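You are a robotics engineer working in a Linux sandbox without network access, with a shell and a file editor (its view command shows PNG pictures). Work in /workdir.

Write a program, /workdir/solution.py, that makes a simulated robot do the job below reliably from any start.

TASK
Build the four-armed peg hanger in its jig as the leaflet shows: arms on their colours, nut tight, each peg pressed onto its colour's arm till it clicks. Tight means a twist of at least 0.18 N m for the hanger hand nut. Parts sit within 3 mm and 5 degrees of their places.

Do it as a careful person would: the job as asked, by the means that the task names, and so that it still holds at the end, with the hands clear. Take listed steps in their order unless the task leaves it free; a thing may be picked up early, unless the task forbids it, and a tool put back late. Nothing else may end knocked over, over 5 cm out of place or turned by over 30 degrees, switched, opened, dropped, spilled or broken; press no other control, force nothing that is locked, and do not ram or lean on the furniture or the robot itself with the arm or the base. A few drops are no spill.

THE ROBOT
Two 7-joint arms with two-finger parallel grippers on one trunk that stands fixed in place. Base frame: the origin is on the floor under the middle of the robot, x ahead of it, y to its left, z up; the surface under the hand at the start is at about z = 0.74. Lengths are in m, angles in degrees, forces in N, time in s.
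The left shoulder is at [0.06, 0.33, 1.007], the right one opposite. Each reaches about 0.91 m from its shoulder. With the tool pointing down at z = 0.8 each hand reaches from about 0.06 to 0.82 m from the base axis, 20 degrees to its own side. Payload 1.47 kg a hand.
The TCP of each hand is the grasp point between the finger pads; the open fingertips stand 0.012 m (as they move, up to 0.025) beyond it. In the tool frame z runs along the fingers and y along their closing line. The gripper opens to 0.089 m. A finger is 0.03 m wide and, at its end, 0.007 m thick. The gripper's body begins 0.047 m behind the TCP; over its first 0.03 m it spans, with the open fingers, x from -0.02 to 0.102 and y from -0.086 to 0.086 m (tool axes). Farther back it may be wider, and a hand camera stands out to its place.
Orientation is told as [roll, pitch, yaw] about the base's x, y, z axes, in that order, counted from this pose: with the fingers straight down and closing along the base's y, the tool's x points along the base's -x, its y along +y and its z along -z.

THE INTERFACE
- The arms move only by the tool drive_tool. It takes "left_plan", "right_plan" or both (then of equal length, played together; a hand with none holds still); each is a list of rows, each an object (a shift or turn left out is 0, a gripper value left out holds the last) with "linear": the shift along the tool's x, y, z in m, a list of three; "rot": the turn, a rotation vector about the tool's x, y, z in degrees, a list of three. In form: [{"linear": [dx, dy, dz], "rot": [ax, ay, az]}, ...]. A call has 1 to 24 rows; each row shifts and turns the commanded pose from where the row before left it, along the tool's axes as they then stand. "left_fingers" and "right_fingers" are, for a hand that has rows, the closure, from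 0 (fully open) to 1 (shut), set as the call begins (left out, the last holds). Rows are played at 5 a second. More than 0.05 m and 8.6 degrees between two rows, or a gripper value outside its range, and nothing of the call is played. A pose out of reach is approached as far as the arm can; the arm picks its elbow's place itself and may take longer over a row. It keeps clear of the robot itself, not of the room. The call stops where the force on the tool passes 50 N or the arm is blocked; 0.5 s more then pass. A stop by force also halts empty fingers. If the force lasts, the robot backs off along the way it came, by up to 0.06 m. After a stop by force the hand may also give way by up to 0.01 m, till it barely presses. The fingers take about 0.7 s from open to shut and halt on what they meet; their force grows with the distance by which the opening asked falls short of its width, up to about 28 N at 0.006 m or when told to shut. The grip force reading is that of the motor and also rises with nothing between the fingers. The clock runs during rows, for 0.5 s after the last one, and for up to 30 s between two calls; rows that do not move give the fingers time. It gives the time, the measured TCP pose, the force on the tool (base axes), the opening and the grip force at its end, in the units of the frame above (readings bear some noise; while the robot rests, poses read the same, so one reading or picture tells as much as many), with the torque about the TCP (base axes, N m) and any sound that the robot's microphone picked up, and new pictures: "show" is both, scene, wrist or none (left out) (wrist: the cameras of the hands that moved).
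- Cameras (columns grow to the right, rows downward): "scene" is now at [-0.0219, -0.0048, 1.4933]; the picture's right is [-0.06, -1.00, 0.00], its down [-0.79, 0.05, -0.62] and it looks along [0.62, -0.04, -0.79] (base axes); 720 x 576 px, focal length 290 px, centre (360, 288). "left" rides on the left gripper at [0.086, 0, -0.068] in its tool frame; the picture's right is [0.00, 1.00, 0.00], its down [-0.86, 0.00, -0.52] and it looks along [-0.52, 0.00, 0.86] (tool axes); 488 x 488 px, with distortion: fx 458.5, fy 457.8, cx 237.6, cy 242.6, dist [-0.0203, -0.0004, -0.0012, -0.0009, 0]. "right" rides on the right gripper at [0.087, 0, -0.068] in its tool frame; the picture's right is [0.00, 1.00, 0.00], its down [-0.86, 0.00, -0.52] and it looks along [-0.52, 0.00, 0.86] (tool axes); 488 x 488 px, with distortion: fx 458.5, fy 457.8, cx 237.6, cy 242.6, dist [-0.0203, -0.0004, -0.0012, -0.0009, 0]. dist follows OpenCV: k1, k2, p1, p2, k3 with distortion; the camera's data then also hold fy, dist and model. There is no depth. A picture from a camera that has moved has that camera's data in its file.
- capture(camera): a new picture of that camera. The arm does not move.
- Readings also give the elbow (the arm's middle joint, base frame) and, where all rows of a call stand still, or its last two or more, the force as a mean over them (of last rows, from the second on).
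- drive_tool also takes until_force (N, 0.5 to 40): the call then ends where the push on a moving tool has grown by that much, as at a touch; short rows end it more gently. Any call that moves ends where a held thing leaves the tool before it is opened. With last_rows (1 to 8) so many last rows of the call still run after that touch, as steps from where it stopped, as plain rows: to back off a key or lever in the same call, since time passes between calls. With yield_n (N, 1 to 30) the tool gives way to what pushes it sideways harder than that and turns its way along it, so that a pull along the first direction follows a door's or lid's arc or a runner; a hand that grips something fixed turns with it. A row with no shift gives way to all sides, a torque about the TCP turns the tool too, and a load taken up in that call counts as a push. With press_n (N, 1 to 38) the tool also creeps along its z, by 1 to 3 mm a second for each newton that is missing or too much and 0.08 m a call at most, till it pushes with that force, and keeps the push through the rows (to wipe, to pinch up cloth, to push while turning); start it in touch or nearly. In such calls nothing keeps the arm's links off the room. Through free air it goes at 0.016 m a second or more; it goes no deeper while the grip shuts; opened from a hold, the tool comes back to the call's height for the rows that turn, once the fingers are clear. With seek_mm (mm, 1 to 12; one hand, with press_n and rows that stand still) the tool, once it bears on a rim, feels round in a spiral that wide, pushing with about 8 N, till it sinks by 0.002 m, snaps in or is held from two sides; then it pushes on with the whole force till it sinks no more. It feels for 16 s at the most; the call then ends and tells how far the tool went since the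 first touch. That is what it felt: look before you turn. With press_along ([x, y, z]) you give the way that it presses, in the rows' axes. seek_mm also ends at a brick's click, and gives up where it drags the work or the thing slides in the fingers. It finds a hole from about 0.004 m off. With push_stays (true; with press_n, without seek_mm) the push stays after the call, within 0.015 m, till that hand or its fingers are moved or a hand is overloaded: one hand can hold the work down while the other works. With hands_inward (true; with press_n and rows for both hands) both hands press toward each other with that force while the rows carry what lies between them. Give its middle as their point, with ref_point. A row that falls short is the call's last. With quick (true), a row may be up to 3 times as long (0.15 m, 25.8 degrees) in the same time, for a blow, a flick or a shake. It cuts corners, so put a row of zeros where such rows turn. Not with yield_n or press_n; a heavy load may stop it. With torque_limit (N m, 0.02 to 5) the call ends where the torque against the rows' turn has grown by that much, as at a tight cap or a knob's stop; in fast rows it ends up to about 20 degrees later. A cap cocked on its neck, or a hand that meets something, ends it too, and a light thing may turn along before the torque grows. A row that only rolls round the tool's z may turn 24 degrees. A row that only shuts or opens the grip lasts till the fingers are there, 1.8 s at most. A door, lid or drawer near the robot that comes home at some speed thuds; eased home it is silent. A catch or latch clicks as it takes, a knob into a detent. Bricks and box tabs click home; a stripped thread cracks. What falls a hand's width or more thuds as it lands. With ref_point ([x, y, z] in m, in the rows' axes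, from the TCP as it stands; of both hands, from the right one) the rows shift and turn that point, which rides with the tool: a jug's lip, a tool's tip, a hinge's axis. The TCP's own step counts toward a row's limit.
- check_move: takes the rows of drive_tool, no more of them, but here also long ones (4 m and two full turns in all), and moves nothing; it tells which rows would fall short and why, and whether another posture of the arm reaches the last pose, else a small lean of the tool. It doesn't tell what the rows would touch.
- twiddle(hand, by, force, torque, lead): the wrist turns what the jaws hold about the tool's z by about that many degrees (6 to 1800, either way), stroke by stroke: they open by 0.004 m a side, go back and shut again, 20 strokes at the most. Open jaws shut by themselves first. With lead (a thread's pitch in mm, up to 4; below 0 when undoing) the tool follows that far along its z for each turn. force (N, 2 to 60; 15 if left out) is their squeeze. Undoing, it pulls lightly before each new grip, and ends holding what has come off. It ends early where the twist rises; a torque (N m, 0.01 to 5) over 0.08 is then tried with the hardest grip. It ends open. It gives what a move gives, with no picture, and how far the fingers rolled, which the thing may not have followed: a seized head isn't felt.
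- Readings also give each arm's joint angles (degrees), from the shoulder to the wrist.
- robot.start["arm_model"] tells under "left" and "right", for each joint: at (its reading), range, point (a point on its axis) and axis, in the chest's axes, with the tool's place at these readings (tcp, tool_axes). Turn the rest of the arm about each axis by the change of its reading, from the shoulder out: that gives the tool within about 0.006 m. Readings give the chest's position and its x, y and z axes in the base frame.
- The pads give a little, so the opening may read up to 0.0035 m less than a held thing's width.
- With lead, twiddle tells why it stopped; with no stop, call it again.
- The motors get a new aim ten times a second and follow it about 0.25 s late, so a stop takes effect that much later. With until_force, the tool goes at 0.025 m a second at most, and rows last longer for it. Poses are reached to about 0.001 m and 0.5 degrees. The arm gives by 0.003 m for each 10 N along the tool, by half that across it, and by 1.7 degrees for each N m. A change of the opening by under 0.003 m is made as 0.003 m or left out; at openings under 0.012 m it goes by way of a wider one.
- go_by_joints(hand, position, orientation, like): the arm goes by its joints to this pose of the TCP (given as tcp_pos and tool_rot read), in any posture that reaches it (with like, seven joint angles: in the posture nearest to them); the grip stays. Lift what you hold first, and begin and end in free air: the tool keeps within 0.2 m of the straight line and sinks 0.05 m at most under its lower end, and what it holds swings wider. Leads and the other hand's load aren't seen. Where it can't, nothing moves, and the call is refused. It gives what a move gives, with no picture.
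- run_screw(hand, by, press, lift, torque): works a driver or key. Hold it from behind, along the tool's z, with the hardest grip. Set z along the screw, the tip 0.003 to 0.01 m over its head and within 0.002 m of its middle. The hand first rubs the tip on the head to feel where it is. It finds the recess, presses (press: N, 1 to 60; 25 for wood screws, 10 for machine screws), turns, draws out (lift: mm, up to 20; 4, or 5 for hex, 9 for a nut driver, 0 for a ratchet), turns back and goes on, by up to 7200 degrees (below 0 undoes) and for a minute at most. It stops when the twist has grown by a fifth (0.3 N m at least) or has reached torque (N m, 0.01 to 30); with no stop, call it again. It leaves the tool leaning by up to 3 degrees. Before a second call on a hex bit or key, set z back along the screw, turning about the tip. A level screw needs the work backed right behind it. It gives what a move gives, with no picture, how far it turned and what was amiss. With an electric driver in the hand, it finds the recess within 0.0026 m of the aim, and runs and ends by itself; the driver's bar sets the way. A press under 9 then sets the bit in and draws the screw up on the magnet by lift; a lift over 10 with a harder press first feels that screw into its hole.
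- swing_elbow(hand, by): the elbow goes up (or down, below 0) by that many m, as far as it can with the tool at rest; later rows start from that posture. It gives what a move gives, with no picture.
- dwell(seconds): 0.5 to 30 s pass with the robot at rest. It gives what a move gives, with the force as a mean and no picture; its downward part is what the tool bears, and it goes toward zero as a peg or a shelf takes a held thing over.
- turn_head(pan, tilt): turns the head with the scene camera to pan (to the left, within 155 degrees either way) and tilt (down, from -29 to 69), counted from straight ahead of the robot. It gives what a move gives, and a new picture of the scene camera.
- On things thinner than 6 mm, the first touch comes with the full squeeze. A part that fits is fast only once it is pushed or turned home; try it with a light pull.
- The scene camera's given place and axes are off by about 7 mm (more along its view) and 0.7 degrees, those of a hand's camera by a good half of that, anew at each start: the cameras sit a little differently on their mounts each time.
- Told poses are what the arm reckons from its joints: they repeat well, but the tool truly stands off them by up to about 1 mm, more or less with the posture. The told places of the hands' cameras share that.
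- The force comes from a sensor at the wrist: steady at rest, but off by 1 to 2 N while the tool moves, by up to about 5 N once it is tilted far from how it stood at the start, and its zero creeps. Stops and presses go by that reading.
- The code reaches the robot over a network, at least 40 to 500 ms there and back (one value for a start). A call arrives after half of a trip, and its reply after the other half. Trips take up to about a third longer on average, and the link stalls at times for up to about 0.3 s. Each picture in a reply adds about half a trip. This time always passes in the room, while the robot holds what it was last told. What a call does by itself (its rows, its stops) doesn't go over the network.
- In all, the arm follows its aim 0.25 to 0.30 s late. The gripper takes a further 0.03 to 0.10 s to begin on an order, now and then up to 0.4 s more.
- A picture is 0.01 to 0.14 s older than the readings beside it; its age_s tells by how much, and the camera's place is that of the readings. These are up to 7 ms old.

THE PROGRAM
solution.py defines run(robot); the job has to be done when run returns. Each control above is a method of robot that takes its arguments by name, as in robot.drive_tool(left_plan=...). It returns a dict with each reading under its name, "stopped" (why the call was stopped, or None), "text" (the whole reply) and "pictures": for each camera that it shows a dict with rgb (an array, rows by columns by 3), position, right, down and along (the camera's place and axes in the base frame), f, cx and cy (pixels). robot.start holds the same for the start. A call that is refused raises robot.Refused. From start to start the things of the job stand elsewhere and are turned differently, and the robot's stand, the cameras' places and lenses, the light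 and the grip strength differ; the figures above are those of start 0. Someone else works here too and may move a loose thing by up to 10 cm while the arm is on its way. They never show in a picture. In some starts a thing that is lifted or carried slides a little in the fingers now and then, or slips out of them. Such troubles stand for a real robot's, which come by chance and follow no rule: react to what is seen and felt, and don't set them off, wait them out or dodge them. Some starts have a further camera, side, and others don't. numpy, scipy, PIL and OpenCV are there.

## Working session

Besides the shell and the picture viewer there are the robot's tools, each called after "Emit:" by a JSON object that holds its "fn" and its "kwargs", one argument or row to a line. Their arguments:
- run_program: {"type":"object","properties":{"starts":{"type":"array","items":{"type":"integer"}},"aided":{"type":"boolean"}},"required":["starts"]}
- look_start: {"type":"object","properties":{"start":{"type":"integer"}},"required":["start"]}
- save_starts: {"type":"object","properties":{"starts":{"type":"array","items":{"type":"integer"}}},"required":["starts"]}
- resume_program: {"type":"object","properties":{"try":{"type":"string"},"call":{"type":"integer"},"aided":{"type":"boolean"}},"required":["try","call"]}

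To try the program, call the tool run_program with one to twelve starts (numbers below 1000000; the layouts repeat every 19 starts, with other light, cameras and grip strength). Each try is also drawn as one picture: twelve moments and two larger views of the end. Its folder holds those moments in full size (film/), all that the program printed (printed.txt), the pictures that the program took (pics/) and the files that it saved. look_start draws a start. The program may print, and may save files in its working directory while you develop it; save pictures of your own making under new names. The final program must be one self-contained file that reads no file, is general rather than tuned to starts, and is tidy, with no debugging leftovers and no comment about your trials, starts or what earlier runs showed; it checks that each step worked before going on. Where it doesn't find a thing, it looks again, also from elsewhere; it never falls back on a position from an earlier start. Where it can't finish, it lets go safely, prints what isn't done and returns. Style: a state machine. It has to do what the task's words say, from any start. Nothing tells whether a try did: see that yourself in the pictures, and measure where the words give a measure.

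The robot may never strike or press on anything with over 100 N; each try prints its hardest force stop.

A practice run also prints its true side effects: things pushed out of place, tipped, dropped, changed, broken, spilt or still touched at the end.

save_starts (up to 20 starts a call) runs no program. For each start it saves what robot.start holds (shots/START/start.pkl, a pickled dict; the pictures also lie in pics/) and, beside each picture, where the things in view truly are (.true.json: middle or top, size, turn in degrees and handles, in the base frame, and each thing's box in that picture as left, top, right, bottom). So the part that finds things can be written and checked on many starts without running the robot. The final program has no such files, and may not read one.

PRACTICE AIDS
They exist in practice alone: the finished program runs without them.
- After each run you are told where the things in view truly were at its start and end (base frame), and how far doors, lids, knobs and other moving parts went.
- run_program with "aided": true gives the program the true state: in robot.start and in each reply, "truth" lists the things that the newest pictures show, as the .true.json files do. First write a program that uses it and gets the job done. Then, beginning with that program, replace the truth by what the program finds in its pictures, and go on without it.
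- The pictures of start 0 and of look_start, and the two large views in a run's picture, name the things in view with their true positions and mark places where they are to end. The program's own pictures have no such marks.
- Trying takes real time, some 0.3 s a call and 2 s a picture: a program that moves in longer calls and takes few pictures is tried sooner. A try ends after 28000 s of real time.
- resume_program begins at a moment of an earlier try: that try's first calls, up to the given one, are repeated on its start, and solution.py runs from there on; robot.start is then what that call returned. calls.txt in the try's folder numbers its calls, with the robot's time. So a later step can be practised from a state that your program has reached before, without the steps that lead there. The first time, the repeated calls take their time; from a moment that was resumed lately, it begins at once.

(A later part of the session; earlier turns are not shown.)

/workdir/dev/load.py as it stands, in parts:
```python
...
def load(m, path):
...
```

```bash
cd /workdir; for r in 76 83; do echo "== $r"; n=$(grep -n "did not get" runs/023_start$r/log.txt | head -1 | cut -d: -f1); sed -n "$((n-16)),$((n+16))p" runs/023_start$r/log.txt | cut -c1-420; done
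```

```text
== 76
    #352 t628.4 r 3  [0.6433, -0.1587, 0.9065] [-0.6, -0.1, 135.6] F [-0.5, -0.1, 21.7] T [0.06, 0.11, 0.01] w 0.0119 27.9 
    #353 t629.6 r 3  [0.6435, -0.1584, 0.9062] [-0.1, 0.0, 135.5] F [-0.7, -0.7, 27.0] T [0.04, 0.11, 0.01] w 0.0119 28.2 
    #354 t630.8 r 3  [0.6432, -0.1582, 0.906] [-0.3, 0.1, 135.5] F [-0.5, -0.6, 31.1] T [0.07, 0.08, 0.02] w 0.0119 27.8 
    #355 t632.0 r 3  [0.6434, -0.1581, 0.9026] [0.0, 0.1, 135.6] F [-0.5, 0.6, 32.0] T [0.03, 0.0, 0.0] w 0.0119 27.7 heard: snap
    #356 t633.8 r 6  [0.643, -0.1584, 0.9031]  F [0.3, 0.2, -1.6] T [-0.05, 0.03, 0.01] w 0.0119 28.1 
  let go pink peg [-0.29  0.13 -1.34 -0.11 -0.2  -0.25] True
    #357 t635.0 r 2 fingers=0.77 [0.6436, -0.1585, 0.9033]  F [0.1, -0.3, -0.3] T [0.04, 0.03, 0.01] w 0.0208 0.0 
    #358 t636.2 r 3  [0.6434, -0.1589, 0.9178]  F [0.4, -0.3, -0.6] T [0.04, 0.06, 0.0] w 0.0208 0.1 
    #359 t637.2 r 2  [0.6431, -0.1581, 0.9485]  F [0.4, -0.3, -0.4] T [0.04, 0.07, 0.01] w 0.0208 0.1 
STATE next_step #359 pink peg
STATE plan #359 pink peg
  grasp right [ -0.     0.    55.92 180.     0.   180.  ] askew False w 0.012 0.026 cpu 0.0
STATE pick #359 pink peg
    #360 t641.1 r 16  [0.5663, -0.0172, 0.9225]  F [0.2, -0.4, -0.5] T [0.05, 0.04, 0.01] w 0.0208 0.0 
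    #361 t642.3 r swing_elbow by=0.06 [0.5668, -0.0173, 0.9222]  F [0.2, -0.4, -0.6] T [0.06, 0.05, 0.01] w 0.0208 0.0 right hand out of reach, approached as far as the arm can: row 1
    #362 t645.3 r 16  [0.5077, 0.089, 0.902]  F [0.2, -0.3, -0.8] T [0.04, 0.03, 0.01] w 0.0208 0.2 right hand out of reach, approached as far as the arm can: row 12 (row 12: joint 1 at its end (1 is at the shoulder); short by 0.008 m and 6.0 degrees)
TROUBLE Trouble the right hand did not get where it was sent: None
STATE recover #362 pink peg
    #363 t646.3 r 3  [0.5095, 0.0871, 0.9122]  F [0.4, -0.3, -0.6] T [0.04, 0.07, 0.01] w 0.0208 0.0 right hand out of reach, approached as far as the arm can: row 2 (row 2: joint 1 at its end (1 is at the shoulder); short by 0.01 m and 0.0 degrees)
STATE next_step #363 pink peg
STATE plan #363 pink peg
  grasp right [ -0.     0.    55.92 180.     0.   180.  ] askew False w 0.012 0.026 cpu 0.1
STATE pick #363 pink peg
    #364 t647.3 r 4  [0.5089, 0.0891, 0.906]  F [0.2, -0.2, -0.6] T [0.03, 0.03, 0.01] w 0.0208 0.0 right hand out of reach, approached as far as the arm can: row 1 (row 1: joint 1 at its end (1 is at the shoulder); short by 0.017 m and 5.0 degrees)
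TROUBLE Trouble the right hand did not get where it was sent: None
STATE recover #364 pink peg
    #365 t648.3 r 4  [0.5093, 0.0876, 0.9152]  F [0.2, 0.0, -0.8] T [-0.01, 0.04, 0.01] w 0.0208 0.2 right hand out of reach, approached as far as the arm can: row 2 (row 2: joint 1 at its end (1 is at the shoulder); short by 0.006 m and 0.0 degrees)
STATE next_step #365 pink peg
STATE plan #365 pink peg
  grasp right [ -0.     0.    55.92 180.     0.   180.  ] askew False w 0.012 0.026 cpu 0.0
STATE pick #365 pink peg
    #366 t649.2 r 4  [0.5098, 0.0888, 0.9098]  F [0.3, -0.3, -0.4] T [0.04, 0.06, 0.02] w 0.0208 0.1 right hand out of reach, approached as far as the arm can: row 1 (row 1: joint 1 at its end (1 is at the shoulder); short by 0.02 m and 5.0 degrees)
TROUBLE Trouble the right hand did not get where it was sent: None
== 83
    #267 t447.8 r 11  [0.4703, -0.2246, 0.8038]  F [0.8, 1.7, -1.2] T [-0.09, -0.01, -0.06] w 0.0105 27.3 ELBOW [0.15, -0.55, 1.1849]
    #268 t449.9 r swing_elbow by=0.11 [0.4701, -0.2244, 0.8043]  F [0.5, 2.0, -1.4] T [-0.1, -0.04, -0.1] w 0.0105 27.2 right hand out of reach, approached as far as the arm can: row 1
   pic 65 #269 off [-0.22 -0.38 -0.29] J [145.9, -27.5, -162.9, 152.7, -65.5, -42.3, 98.3]
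   measure green arm pics [65] sup 0.86 n 137 pose [  87.74 -212.37  -54.66  -39.49   -0.23  -59.78] step [-0.01  0.15  0.16  0.35 -0.04 -0.25]
   measure green arm pics [65] sup 0.90 n 145 pose [  87.95 -212.01  -54.9   -39.02   -0.31  -59.91] step [-0.11  0.15  0.69  0.81  0.12 -0.35]
    #270 t450.9 r 1  [0.4699, -0.2233, 0.7926]  F [0.8, 1.8, -1.3] T [-0.09, -0.01, -0.07] w 0.0105 27.7 
    #271 t453.3 r 8 l_force=2 [0.4694, -0.2235, 0.7805]  F [0.2, 2.1, -0.8] T [-0.07, -0.03, -0.07] w 0.0105 28.3 stopped in row 8 (right hand): TOUCH
    #272 t454.2 r 1  [0.4696, -0.2237, 0.7826]  F [0.7, 1.9, -1.2] T [-0.11, 0.0, -0.08] w 0.0105 28.2 
    #273 t455.7 r 2 fingers=0.81 [0.4655, -0.2258, 0.7849]  F [0.7, 1.9, -0.7] T [-0.1, -0.02, -0.06] w 0.0165 0.0 
    #274 t456.8 r 2 fingers=0.75 [0.4611, -0.2289, 0.7868]  F [0.7, 2.0, -0.9] T [-0.12, -0.01, -0.08] w 0.0225 0.1 
    #275 t457.8 r 2 fingers=0.68 [0.4571, -0.2311, 0.7892]  F [0.7, 1.8, -1.3] T [-0.08, -0.05, -0.08] w 0.0285 0.1 
    #276 t458.9 r 2  [0.4498, -0.2396, 0.7976]  F [0.6, 1.7, -1.1] T [-0.08, -0.04, -0.09] w 0.0285 0.0 ELBOW [0.1969, -0.4602, 1.2372]
    #277 t460.1 r 2  [0.4347, -0.257, 0.8184]  F [0.6, 1.7, -1.5] T [-0.07, -0.05, -0.07] w 0.0285 0.1 
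STATE examine #277 green arm
    #278 t464.0 r 16  [0.4626, -0.2451, 0.8693]  F [0.2, 1.1, -0.5] T [-0.14, -0.01, -0.04] w 0.0285 0.0 
    #279 t466.3 r 15  [0.4771, -0.2406, 0.8696]  F [0.0, 0.8, -0.1] T [-0.14, 0.0, -0.02] w 0.0285 0.0 right hand out of reach, approached as far as the arm can: row 8 (row 8: joint 1, 5 at its end (1 is at the shoulder); short by 0.003 m and 3.0 degrees)
TROUBLE Trouble the right hand did not get where it was sent: None
STATE recover #279 green arm
    #280 t467.7 r 4  [0.4736, -0.2454, 0.8988]  F [0.0, 0.6, -0.3] T [-0.09, -0.01, -0.01] w 0.0285 0.0 
STATE take_stock #280 green arm
    #281 t468.6 r 8  [0.4668, -0.2229, 0.918]  F [0.3, 0.3, -0.2] T [-0.05, 0.05, -0.01] w 0.0285 0.0 right hand out of reach, approached as far as the arm can: row 1 (row 1: joint 1, 5 at its end (1 is at the shoulder); short by 0.011 m and 2.0 degrees)
TROUBLE Trouble the right hand did not get where it was sent: None
STATE recover #281 green arm
    #282 t470.1 r 4  [0.4648, -0.2279, 0.9481]  F [0.3, 0.4, -0.4] T [-0.07, 0.04, -0.01] w 0.0285 0.0 
STATE next_step #282 green arm
STATE examine #282 green arm
    #283 t471.1 r 4  [0.4674, -0.2292, 0.938]  F [-0.1, 0.4, -0.2] T [-0.07, -0.01, -0.01] w 0.0285 0.0 right hand out of reach, approached as far as the arm can: row 1 (row 1: joint 1, 5 at its end (1 is at the shoulder); short by 0.032 m and 5.0 degrees)
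TROUBLE Trouble the right hand did not get where it was sent: None
STATE recover #283 green arm
    #284 t472.4 r 3  [0.4648, -0.234, 0.9684]  F [0.0, 0.4, -0.1] T [-0.07, 0.01, -0.01] w 0.0285 0.0 
STATE next_step #284 green arm
STATE examine #284 green arm
    #285 t473.3 r 5  [0.4676, -0.234, 0.9568]  F [0.3, 0.4, -0.2] T [-0.06, 0.04, 0.0] w 0.0285 0.1 right hand out of reach, approached as far as the arm can: row 1 (row 1: joint 1, 5 at its end (1 is at the shoulder); short by 0.023 m and 3.0 degrees)
```

```bash
cd /workdir && python3 - <<'E'
import pickle
s=pickle.load(open('shots/0/start.pkl','rb')) if __import__('os').path.exists('shots/0/start.pkl') else None
print(s and s['arm_model']['right'])
E
for r in 76 83; do echo "== $r"; grep -n "pic \|swing_elbow\|STATE" runs/023_start$r/log.txt | cut -c1-200 | awk -v r=$r '{print}' > /tmp/j.txt; n=$(grep -n "recover" /tmp/j.txt | sed -n "$([ $r = 76 ] && echo 2 || echo 1)p" | cut -d: -f1); sed -n "$((n-42)),$((n+3))p" /tmp/j.txt | sed -e 's/off \[[^]]*\]//' -e 's/ F \[.*w 0.[0-9]*//'; done
```

```text
{'at': [56.22, -25.49, -18.84, 112.13, -8.0, 92.06, -141.28], 'range': [[-175.0, 175.0], [-116.0, 118.0], [-175.0, 175.0], [-3.0, 181.0], [-175.0, 175.0], [-95.0, 178.0], [-175.0, 175.0]], 'point': [[0.06, -0.33, 0.0], [0.06, -0.33, 0.0], [-0.0101, -0.4348, 0.2645], [0.0289, -0.407, 0.2859], [0.3002, -0.2027, 0.3753], [0.3002, -0.2027, 0.3753], [0.3595, -0.155, 0.2784]], 'axis': [[0.0, 0.0, 1.0], [-0.8312, 0.556, 0.0], [-0.2393, -0.3577, 0.9027], [-0.6246, 0.7685, 0.139], [0.7788, 0.6262, 0.0373], [-0.6266, 0.7793, -0.0001], [0.0012, 0.0008, -1.0]], 'slides': [False, False, False, False, False, False, False], 'tcp': [0.3597, -0.1549, 0.1286], 'tool_axes': [[-1.0, -0.0013, -0.0012], [-0.0013, 1.0, 0.0008], [0.0012, 0.0008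, -1.0]]}
== 76
389:STATE insert #258 white clamp plate
400:STATE verify #267 white clamp plate
401:   pic 66 #268  J [39.6, 38.4, -0.9, 69.7, 1.3, 71.9, 68.3]
403:STATE next_step #268 white clamp plate
404:STATE examine #268 orange nut
409:   pic 67 #273  J [136.2, -20.1, -141.6, 115.1, -25.5, 59.6, -126.3]
411:   pic 68 #275  J [134.5, -13.0, -148.2, 123.0, -9.4, 46.0, -22.9]
414:   pic 69 #278  J [135.6, -10.1, -150.3, 126.1, -6.8, 45.2, 139.9]
417:STATE plan #278 orange nut
419:STATE pick #278 orange nut
422:    #281 t441.2 r swing_elbow by=0.03 [0.521, -0.4522, 0.8264]  0.1 
423:   pic 70 #282  J [128.5, -16.3, -142.7, 125.7, -14.3, 41.9, -101.2]
430:   pic 71 #288  J [128.5, -18.2, -142.7, 125.7, -16.5, 41.0, -99.5]
434:STATE deliver #288 orange nut
436:   pic 72 #290  J [161.6, -31.3, -125.6, 100.0, -28.5, 63.1, 45.5]
441:STATE insert #290 orange nut
446:STATE tighten #294 orange nut
452:STATE verify #298 orange nut
453:   pic 73 #299  J [150.0, -53.1, -96.6, 92.7, -52.2, 83.7, 5.3]
455:STATE next_step #299 orange nut
456:STATE plan #299 pink peg
458:STATE pick #299 pink peg
460:    #301 t570.7 r swing_elbow by=0.09 [0.4988, -0.3231, 0.8542]  0.1 
461:   pic 74 #302  J [112.4, -10.6, -110.9, 132.3, -13.8, 44.9, 11.3]
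469:   pic 75 #309  J [114.9, -12.3, -113.4, 133.0, -16.5, 43.3, 15.7]
473:STATE deliver #309 pink peg
475:   pic 76 #311  J [156.0, -30.5, -127.6, 96.8, -26.2, 65.7, 81.0]
480:STATE insert #311 pink peg
487:STATE press_home #317 pink peg
501:STATE next_step #328 pink peg
502:STATE plan #328 pink peg
504:STATE pick #328 pink peg
507:   pic 77 #331  J [111.4, 11.9, -118.8, 143.6, 15.6, 43.2, -19.3]
516:   pic 78 #339  J [110.6, 9.6, -117.9, 144.5, 13.4, 40.6, -16.7]
520:STATE deliver #339 pink peg
522:   pic 79 #341  J [154.8, -35.7, -127.2, 90.6, -29.8, 69.1, 78.0]
527:STATE insert #341 pink peg
534:STATE press_home #347 pink peg
549:STATE next_step #359 pink peg
550:STATE plan #359 pink peg
552:STATE pick #359 pink peg
554:    #361 t642.3 r swing_elbow by=0.06 [0.5668, -0.0173, 0.9222]  0.0 right hand out of reach, approached as far as the arm can: row 1
557:STATE recover #362 pink peg
559:STATE next_step #363 pink peg
560:STATE plan #363 pink peg
562:STATE pick #363 pink peg
== 83
283:   pic 49 #192  J [146.7, -11.4, -114.1, 120.8, -13.1, 55.1, -95.7]
285:STATE next_step #192 pink arm
286:STATE examine #192 green arm
288:    #194 t319.4 r swing_elbow by=0.04 [0.5785, -0.0764, 0.8428]  0.0 
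290:   pic 50 #196  J [173.4, -34.4, -140.8, 99.3, -25.7, 55.4, -92.4]
292:    #198 t324.8 r swing_elbow by=0.03 [0.5804, -0.0808, 0.8426]  0.0 
294:    #200 t328.4 r swing_elbow by=0.03 [0.5812, -0.0853, 0.8429]  0.0 
295:   pic 51 #201  J [169.6, -28.5, -139.7, 111.1, -36.3, 40.7, 51.1]
298:   pic 52 #204  J [166.6, -35.7, -134.9, 100.5, -30.0, 56.4, 163.4]
300:STATE plan #204 green arm
302:STATE shove #204 green arm
304:    #206 t343.6 r swing_elbow by=0.04 [0.5774, -0.0818, 0.8812]  21.4 right hand out of reach, approached as far as the arm can: row 1
306:    #208 t348.6 r swing_elbow by=0.07 [0.5736, -0.0667, 0.8216]  20.9 right hand out of reach, approached as far as the arm can: row 1
307:   pic 53 #209  J [174.4, -47.6, -129.3, 89.1, -48.0, 74.4, -32.1]
315:STATE examine #215 green arm
317:    #217 t360.7 r swing_elbow by=0.08 [0.5783, -0.0662, 0.8399]  21.8 right hand out of reach, approached as far as the arm can: row 1
319:   pic 54 #219  J [174.4, -45.0, -130.6, 88.7, -44.5, 73.4, -124.5]
321:   pic 55 #221  J [158.2, -33.5, -131.2, 109.8, -26.5, 40.0, -20.6]
324:   pic 56 #224  J [166.7, -36.3, -135.1, 99.9, -30.3, 56.6, 163.2]
326:STATE plan #224 green arm
328:STATE pick #224 green arm
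330:    #226 t381.4 r swing_elbow by=0.04 [0.5803, -0.062, 0.8678]  0.1 
332:    #228 t386.5 r swing_elbow by=0.05 [0.5765, -0.0248, 0.8136]  0.0 right hand out of reach, approached as far as the arm can: row 1
333:   pic 57 #229  J [175.0, -37.6, -137.4, 105.1, -48.0, 43.2, -25.5]
341:   pic 58 #236  J [164.7, -49.5, -122.4, 101.5, -63.5, 52.8, -19.4]
345:STATE deliver #236 green arm
347:STATE set_down #236 green arm
350:   pic 59 #239  J [116.2, -18.2, -118.0, 134.2, -12.0, 50.1, 127.4]
361:STATE examine #247 green arm
364:   pic 60 #250  J [109.2, 7.8, -102.9, 138.2, 11.2, 44.2, 103.3]
366:   pic 61 #252  J [112.8, -5.8, -103.9, 134.7, -8.0, 44.3, -0.3]
368:    #254 t425.6 r swing_elbow by=0.04 [0.4615, -0.2605, 0.8585]  0.1 
369:   pic 62 #255  J [88.3, -11.3, -78.2, 138.7, -15.4, 44.6, -113.8]
371:STATE plan #255 green arm
373:STATE pick #255 green arm
375:   pic 63 #257  J [87.1, 8.0, -73.8, 139.9, -11.8, 42.6, -36.5]
384:   pic 64 #265  J [83.6, 10.9, -72.1, 140.4, -7.7, 40.8, -41.6]
388:STATE deliver #265 green arm
390:STATE set_down #265 green arm
393:    #268 t449.9 r swing_elbow by=0.11 [0.4701, -0.2244, 0.8043]  27.2 right hand out of reach, approached as far as the arm can: row 1
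394:   pic 65 #269  J [145.9, -27.5, -162.9, 152.7, -65.5, -42.3, 98.3]
405:STATE examine #277 green arm
409:STATE recover #279 green arm
411:STATE take_stock #280 green arm
414:STATE recover #281 green arm
416:STATE next_step #282 green arm
```

```bash
cd /workdir && grep -c swing_elbow runs/0{15,19,23}*/log.txt; grep -h "at its end" runs/0{09,15,19,23}*/log.txt | sed -e 's/.*(row [0-9]*: //' -e 's/(1 is.*//' | sort | uniq -c; grep -l "at its end" runs/*/log.txt; sed -n '/^STATE pick #25[0-9]/,/#268/p' runs/023_start83/log.txt | grep "#" | cut -c1-260
```

```text
runs/015_start39/log.txt:8
runs/015_start41/log.txt:11
runs/015_start45/log.txt:7
runs/015_start47/log.txt:7
runs/015_start48/log.txt:8
runs/015_start56/log.txt:6
runs/019_start50/log.txt:5
runs/019_start53/log.txt:8
runs/019_start54/log.txt:5
runs/019_start64/log.txt:13
runs/019_start67/log.txt:7
runs/019_start75/log.txt:4
runs/023_start76/log.txt:15
runs/023_start80/log.txt:6
runs/023_start81/log.txt:13
runs/023_start82/log.txt:39
runs/023_start83/log.txt:17
runs/023_start84/log.txt:5
runs/023_start86/log.txt:10
runs/023_start87/log.txt:5
runs/023_start88/log.txt:10
runs/023_start89/log.txt:33
runs/023_start90/log.txt:21
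runs/023_start93/log.txt:5
     28 joint 1 at its end 
     13 joint 1, 5 at its end 
      1 joint 3, 5 at its end 
runs/023_start76/log.txt
runs/023_start83/log.txt
STATE pick #255 green arm
    #256 t431.9 r 11 fingers=0.63 [0.4526, -0.2841, 0.8289]  F [-0.8, -0.5, -0.2] T [0.07, -0.1, 0.03] w 0.0328 0.1 
   pic 63 #257 off [-0.1   0.62  0.11] J [87.1, 8.0, -73.8, 139.9, -11.8, 42.6, -36.5]
    #258 t433.2 r 2  [0.4532, -0.2906, 0.8073]  F [-0.7, -0.7, -0.2] T [0.08, -0.1, 0.03] w 0.0328 0.0 
    #259 t435.1 r 6 l_force=5 [0.4523, -0.2967, 0.7852]  F [-0.5, -1.0, -0.2] T [0.12, -0.08, 0.01] w 0.0328 0.0 
    #260 t436.1 r 2  [0.4525, -0.2968, 0.7854]  F [-0.6, -1.0, -0.3] T [0.12, -0.08, 0.02] w 0.0328 0.1 
    #261 t437.1 r 2  [0.4524, -0.2965, 0.7864]  F [-0.7, -1.0, -0.3] T [0.12, -0.1, 0.02] w 0.0328 0.0 
    #262 t438.6 r 2 fingers=1.0 [0.4538, -0.2968, 0.7878] [7.8, -14.0, -122.1] F [-1.0, -1.4, 5.8] T [0.1, -0.07, -0.03] w 0.0105 28.0 
    #263 t439.8 r 3 l_force=12 [0.4527, -0.2968, 0.7998]  F [-0.8, -0.9, -0.7] T [0.1, -0.09, 0.03] w 0.0105 28.1 
    #264 t440.9 r 2  [0.4534, -0.2973, 0.82]  F [-0.8, -0.8, -0.7] T [0.09, -0.11, 0.02] w 0.0105 28.2 
   pic 64 #265 off [-0.37  0.78  0.18] J [83.6, 10.9, -72.1, 140.4, -7.7, 40.8, -41.6]
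STATE deliver #265 green arm
STATE set_down #265 green arm
    #266 t444.9 r 12  [0.4615, -0.2591, 0.8689]  F [-0.2, 0.6, -1.0] T [-0.08, -0.07, -0.04] w 0.0105 27.7 
    #267 t447.8 r 11  [0.4703, -0.2246, 0.8038]  F [0.8, 1.7, -1.2] T [-0.09, -0.01, -0.06] w 0.0105 27.3 ELBOW [0.15, -0.55, 1.1849]
    #268 t449.9 r swing_elbow by=0.11 [0.4701, -0.2244, 0.8043]  F [0.5, 2.0, -1.4] T [-0.1, -0.04, -0.1] w 0.0105 27.2 right hand out of reach, approached as far as the arm can: row 1
```

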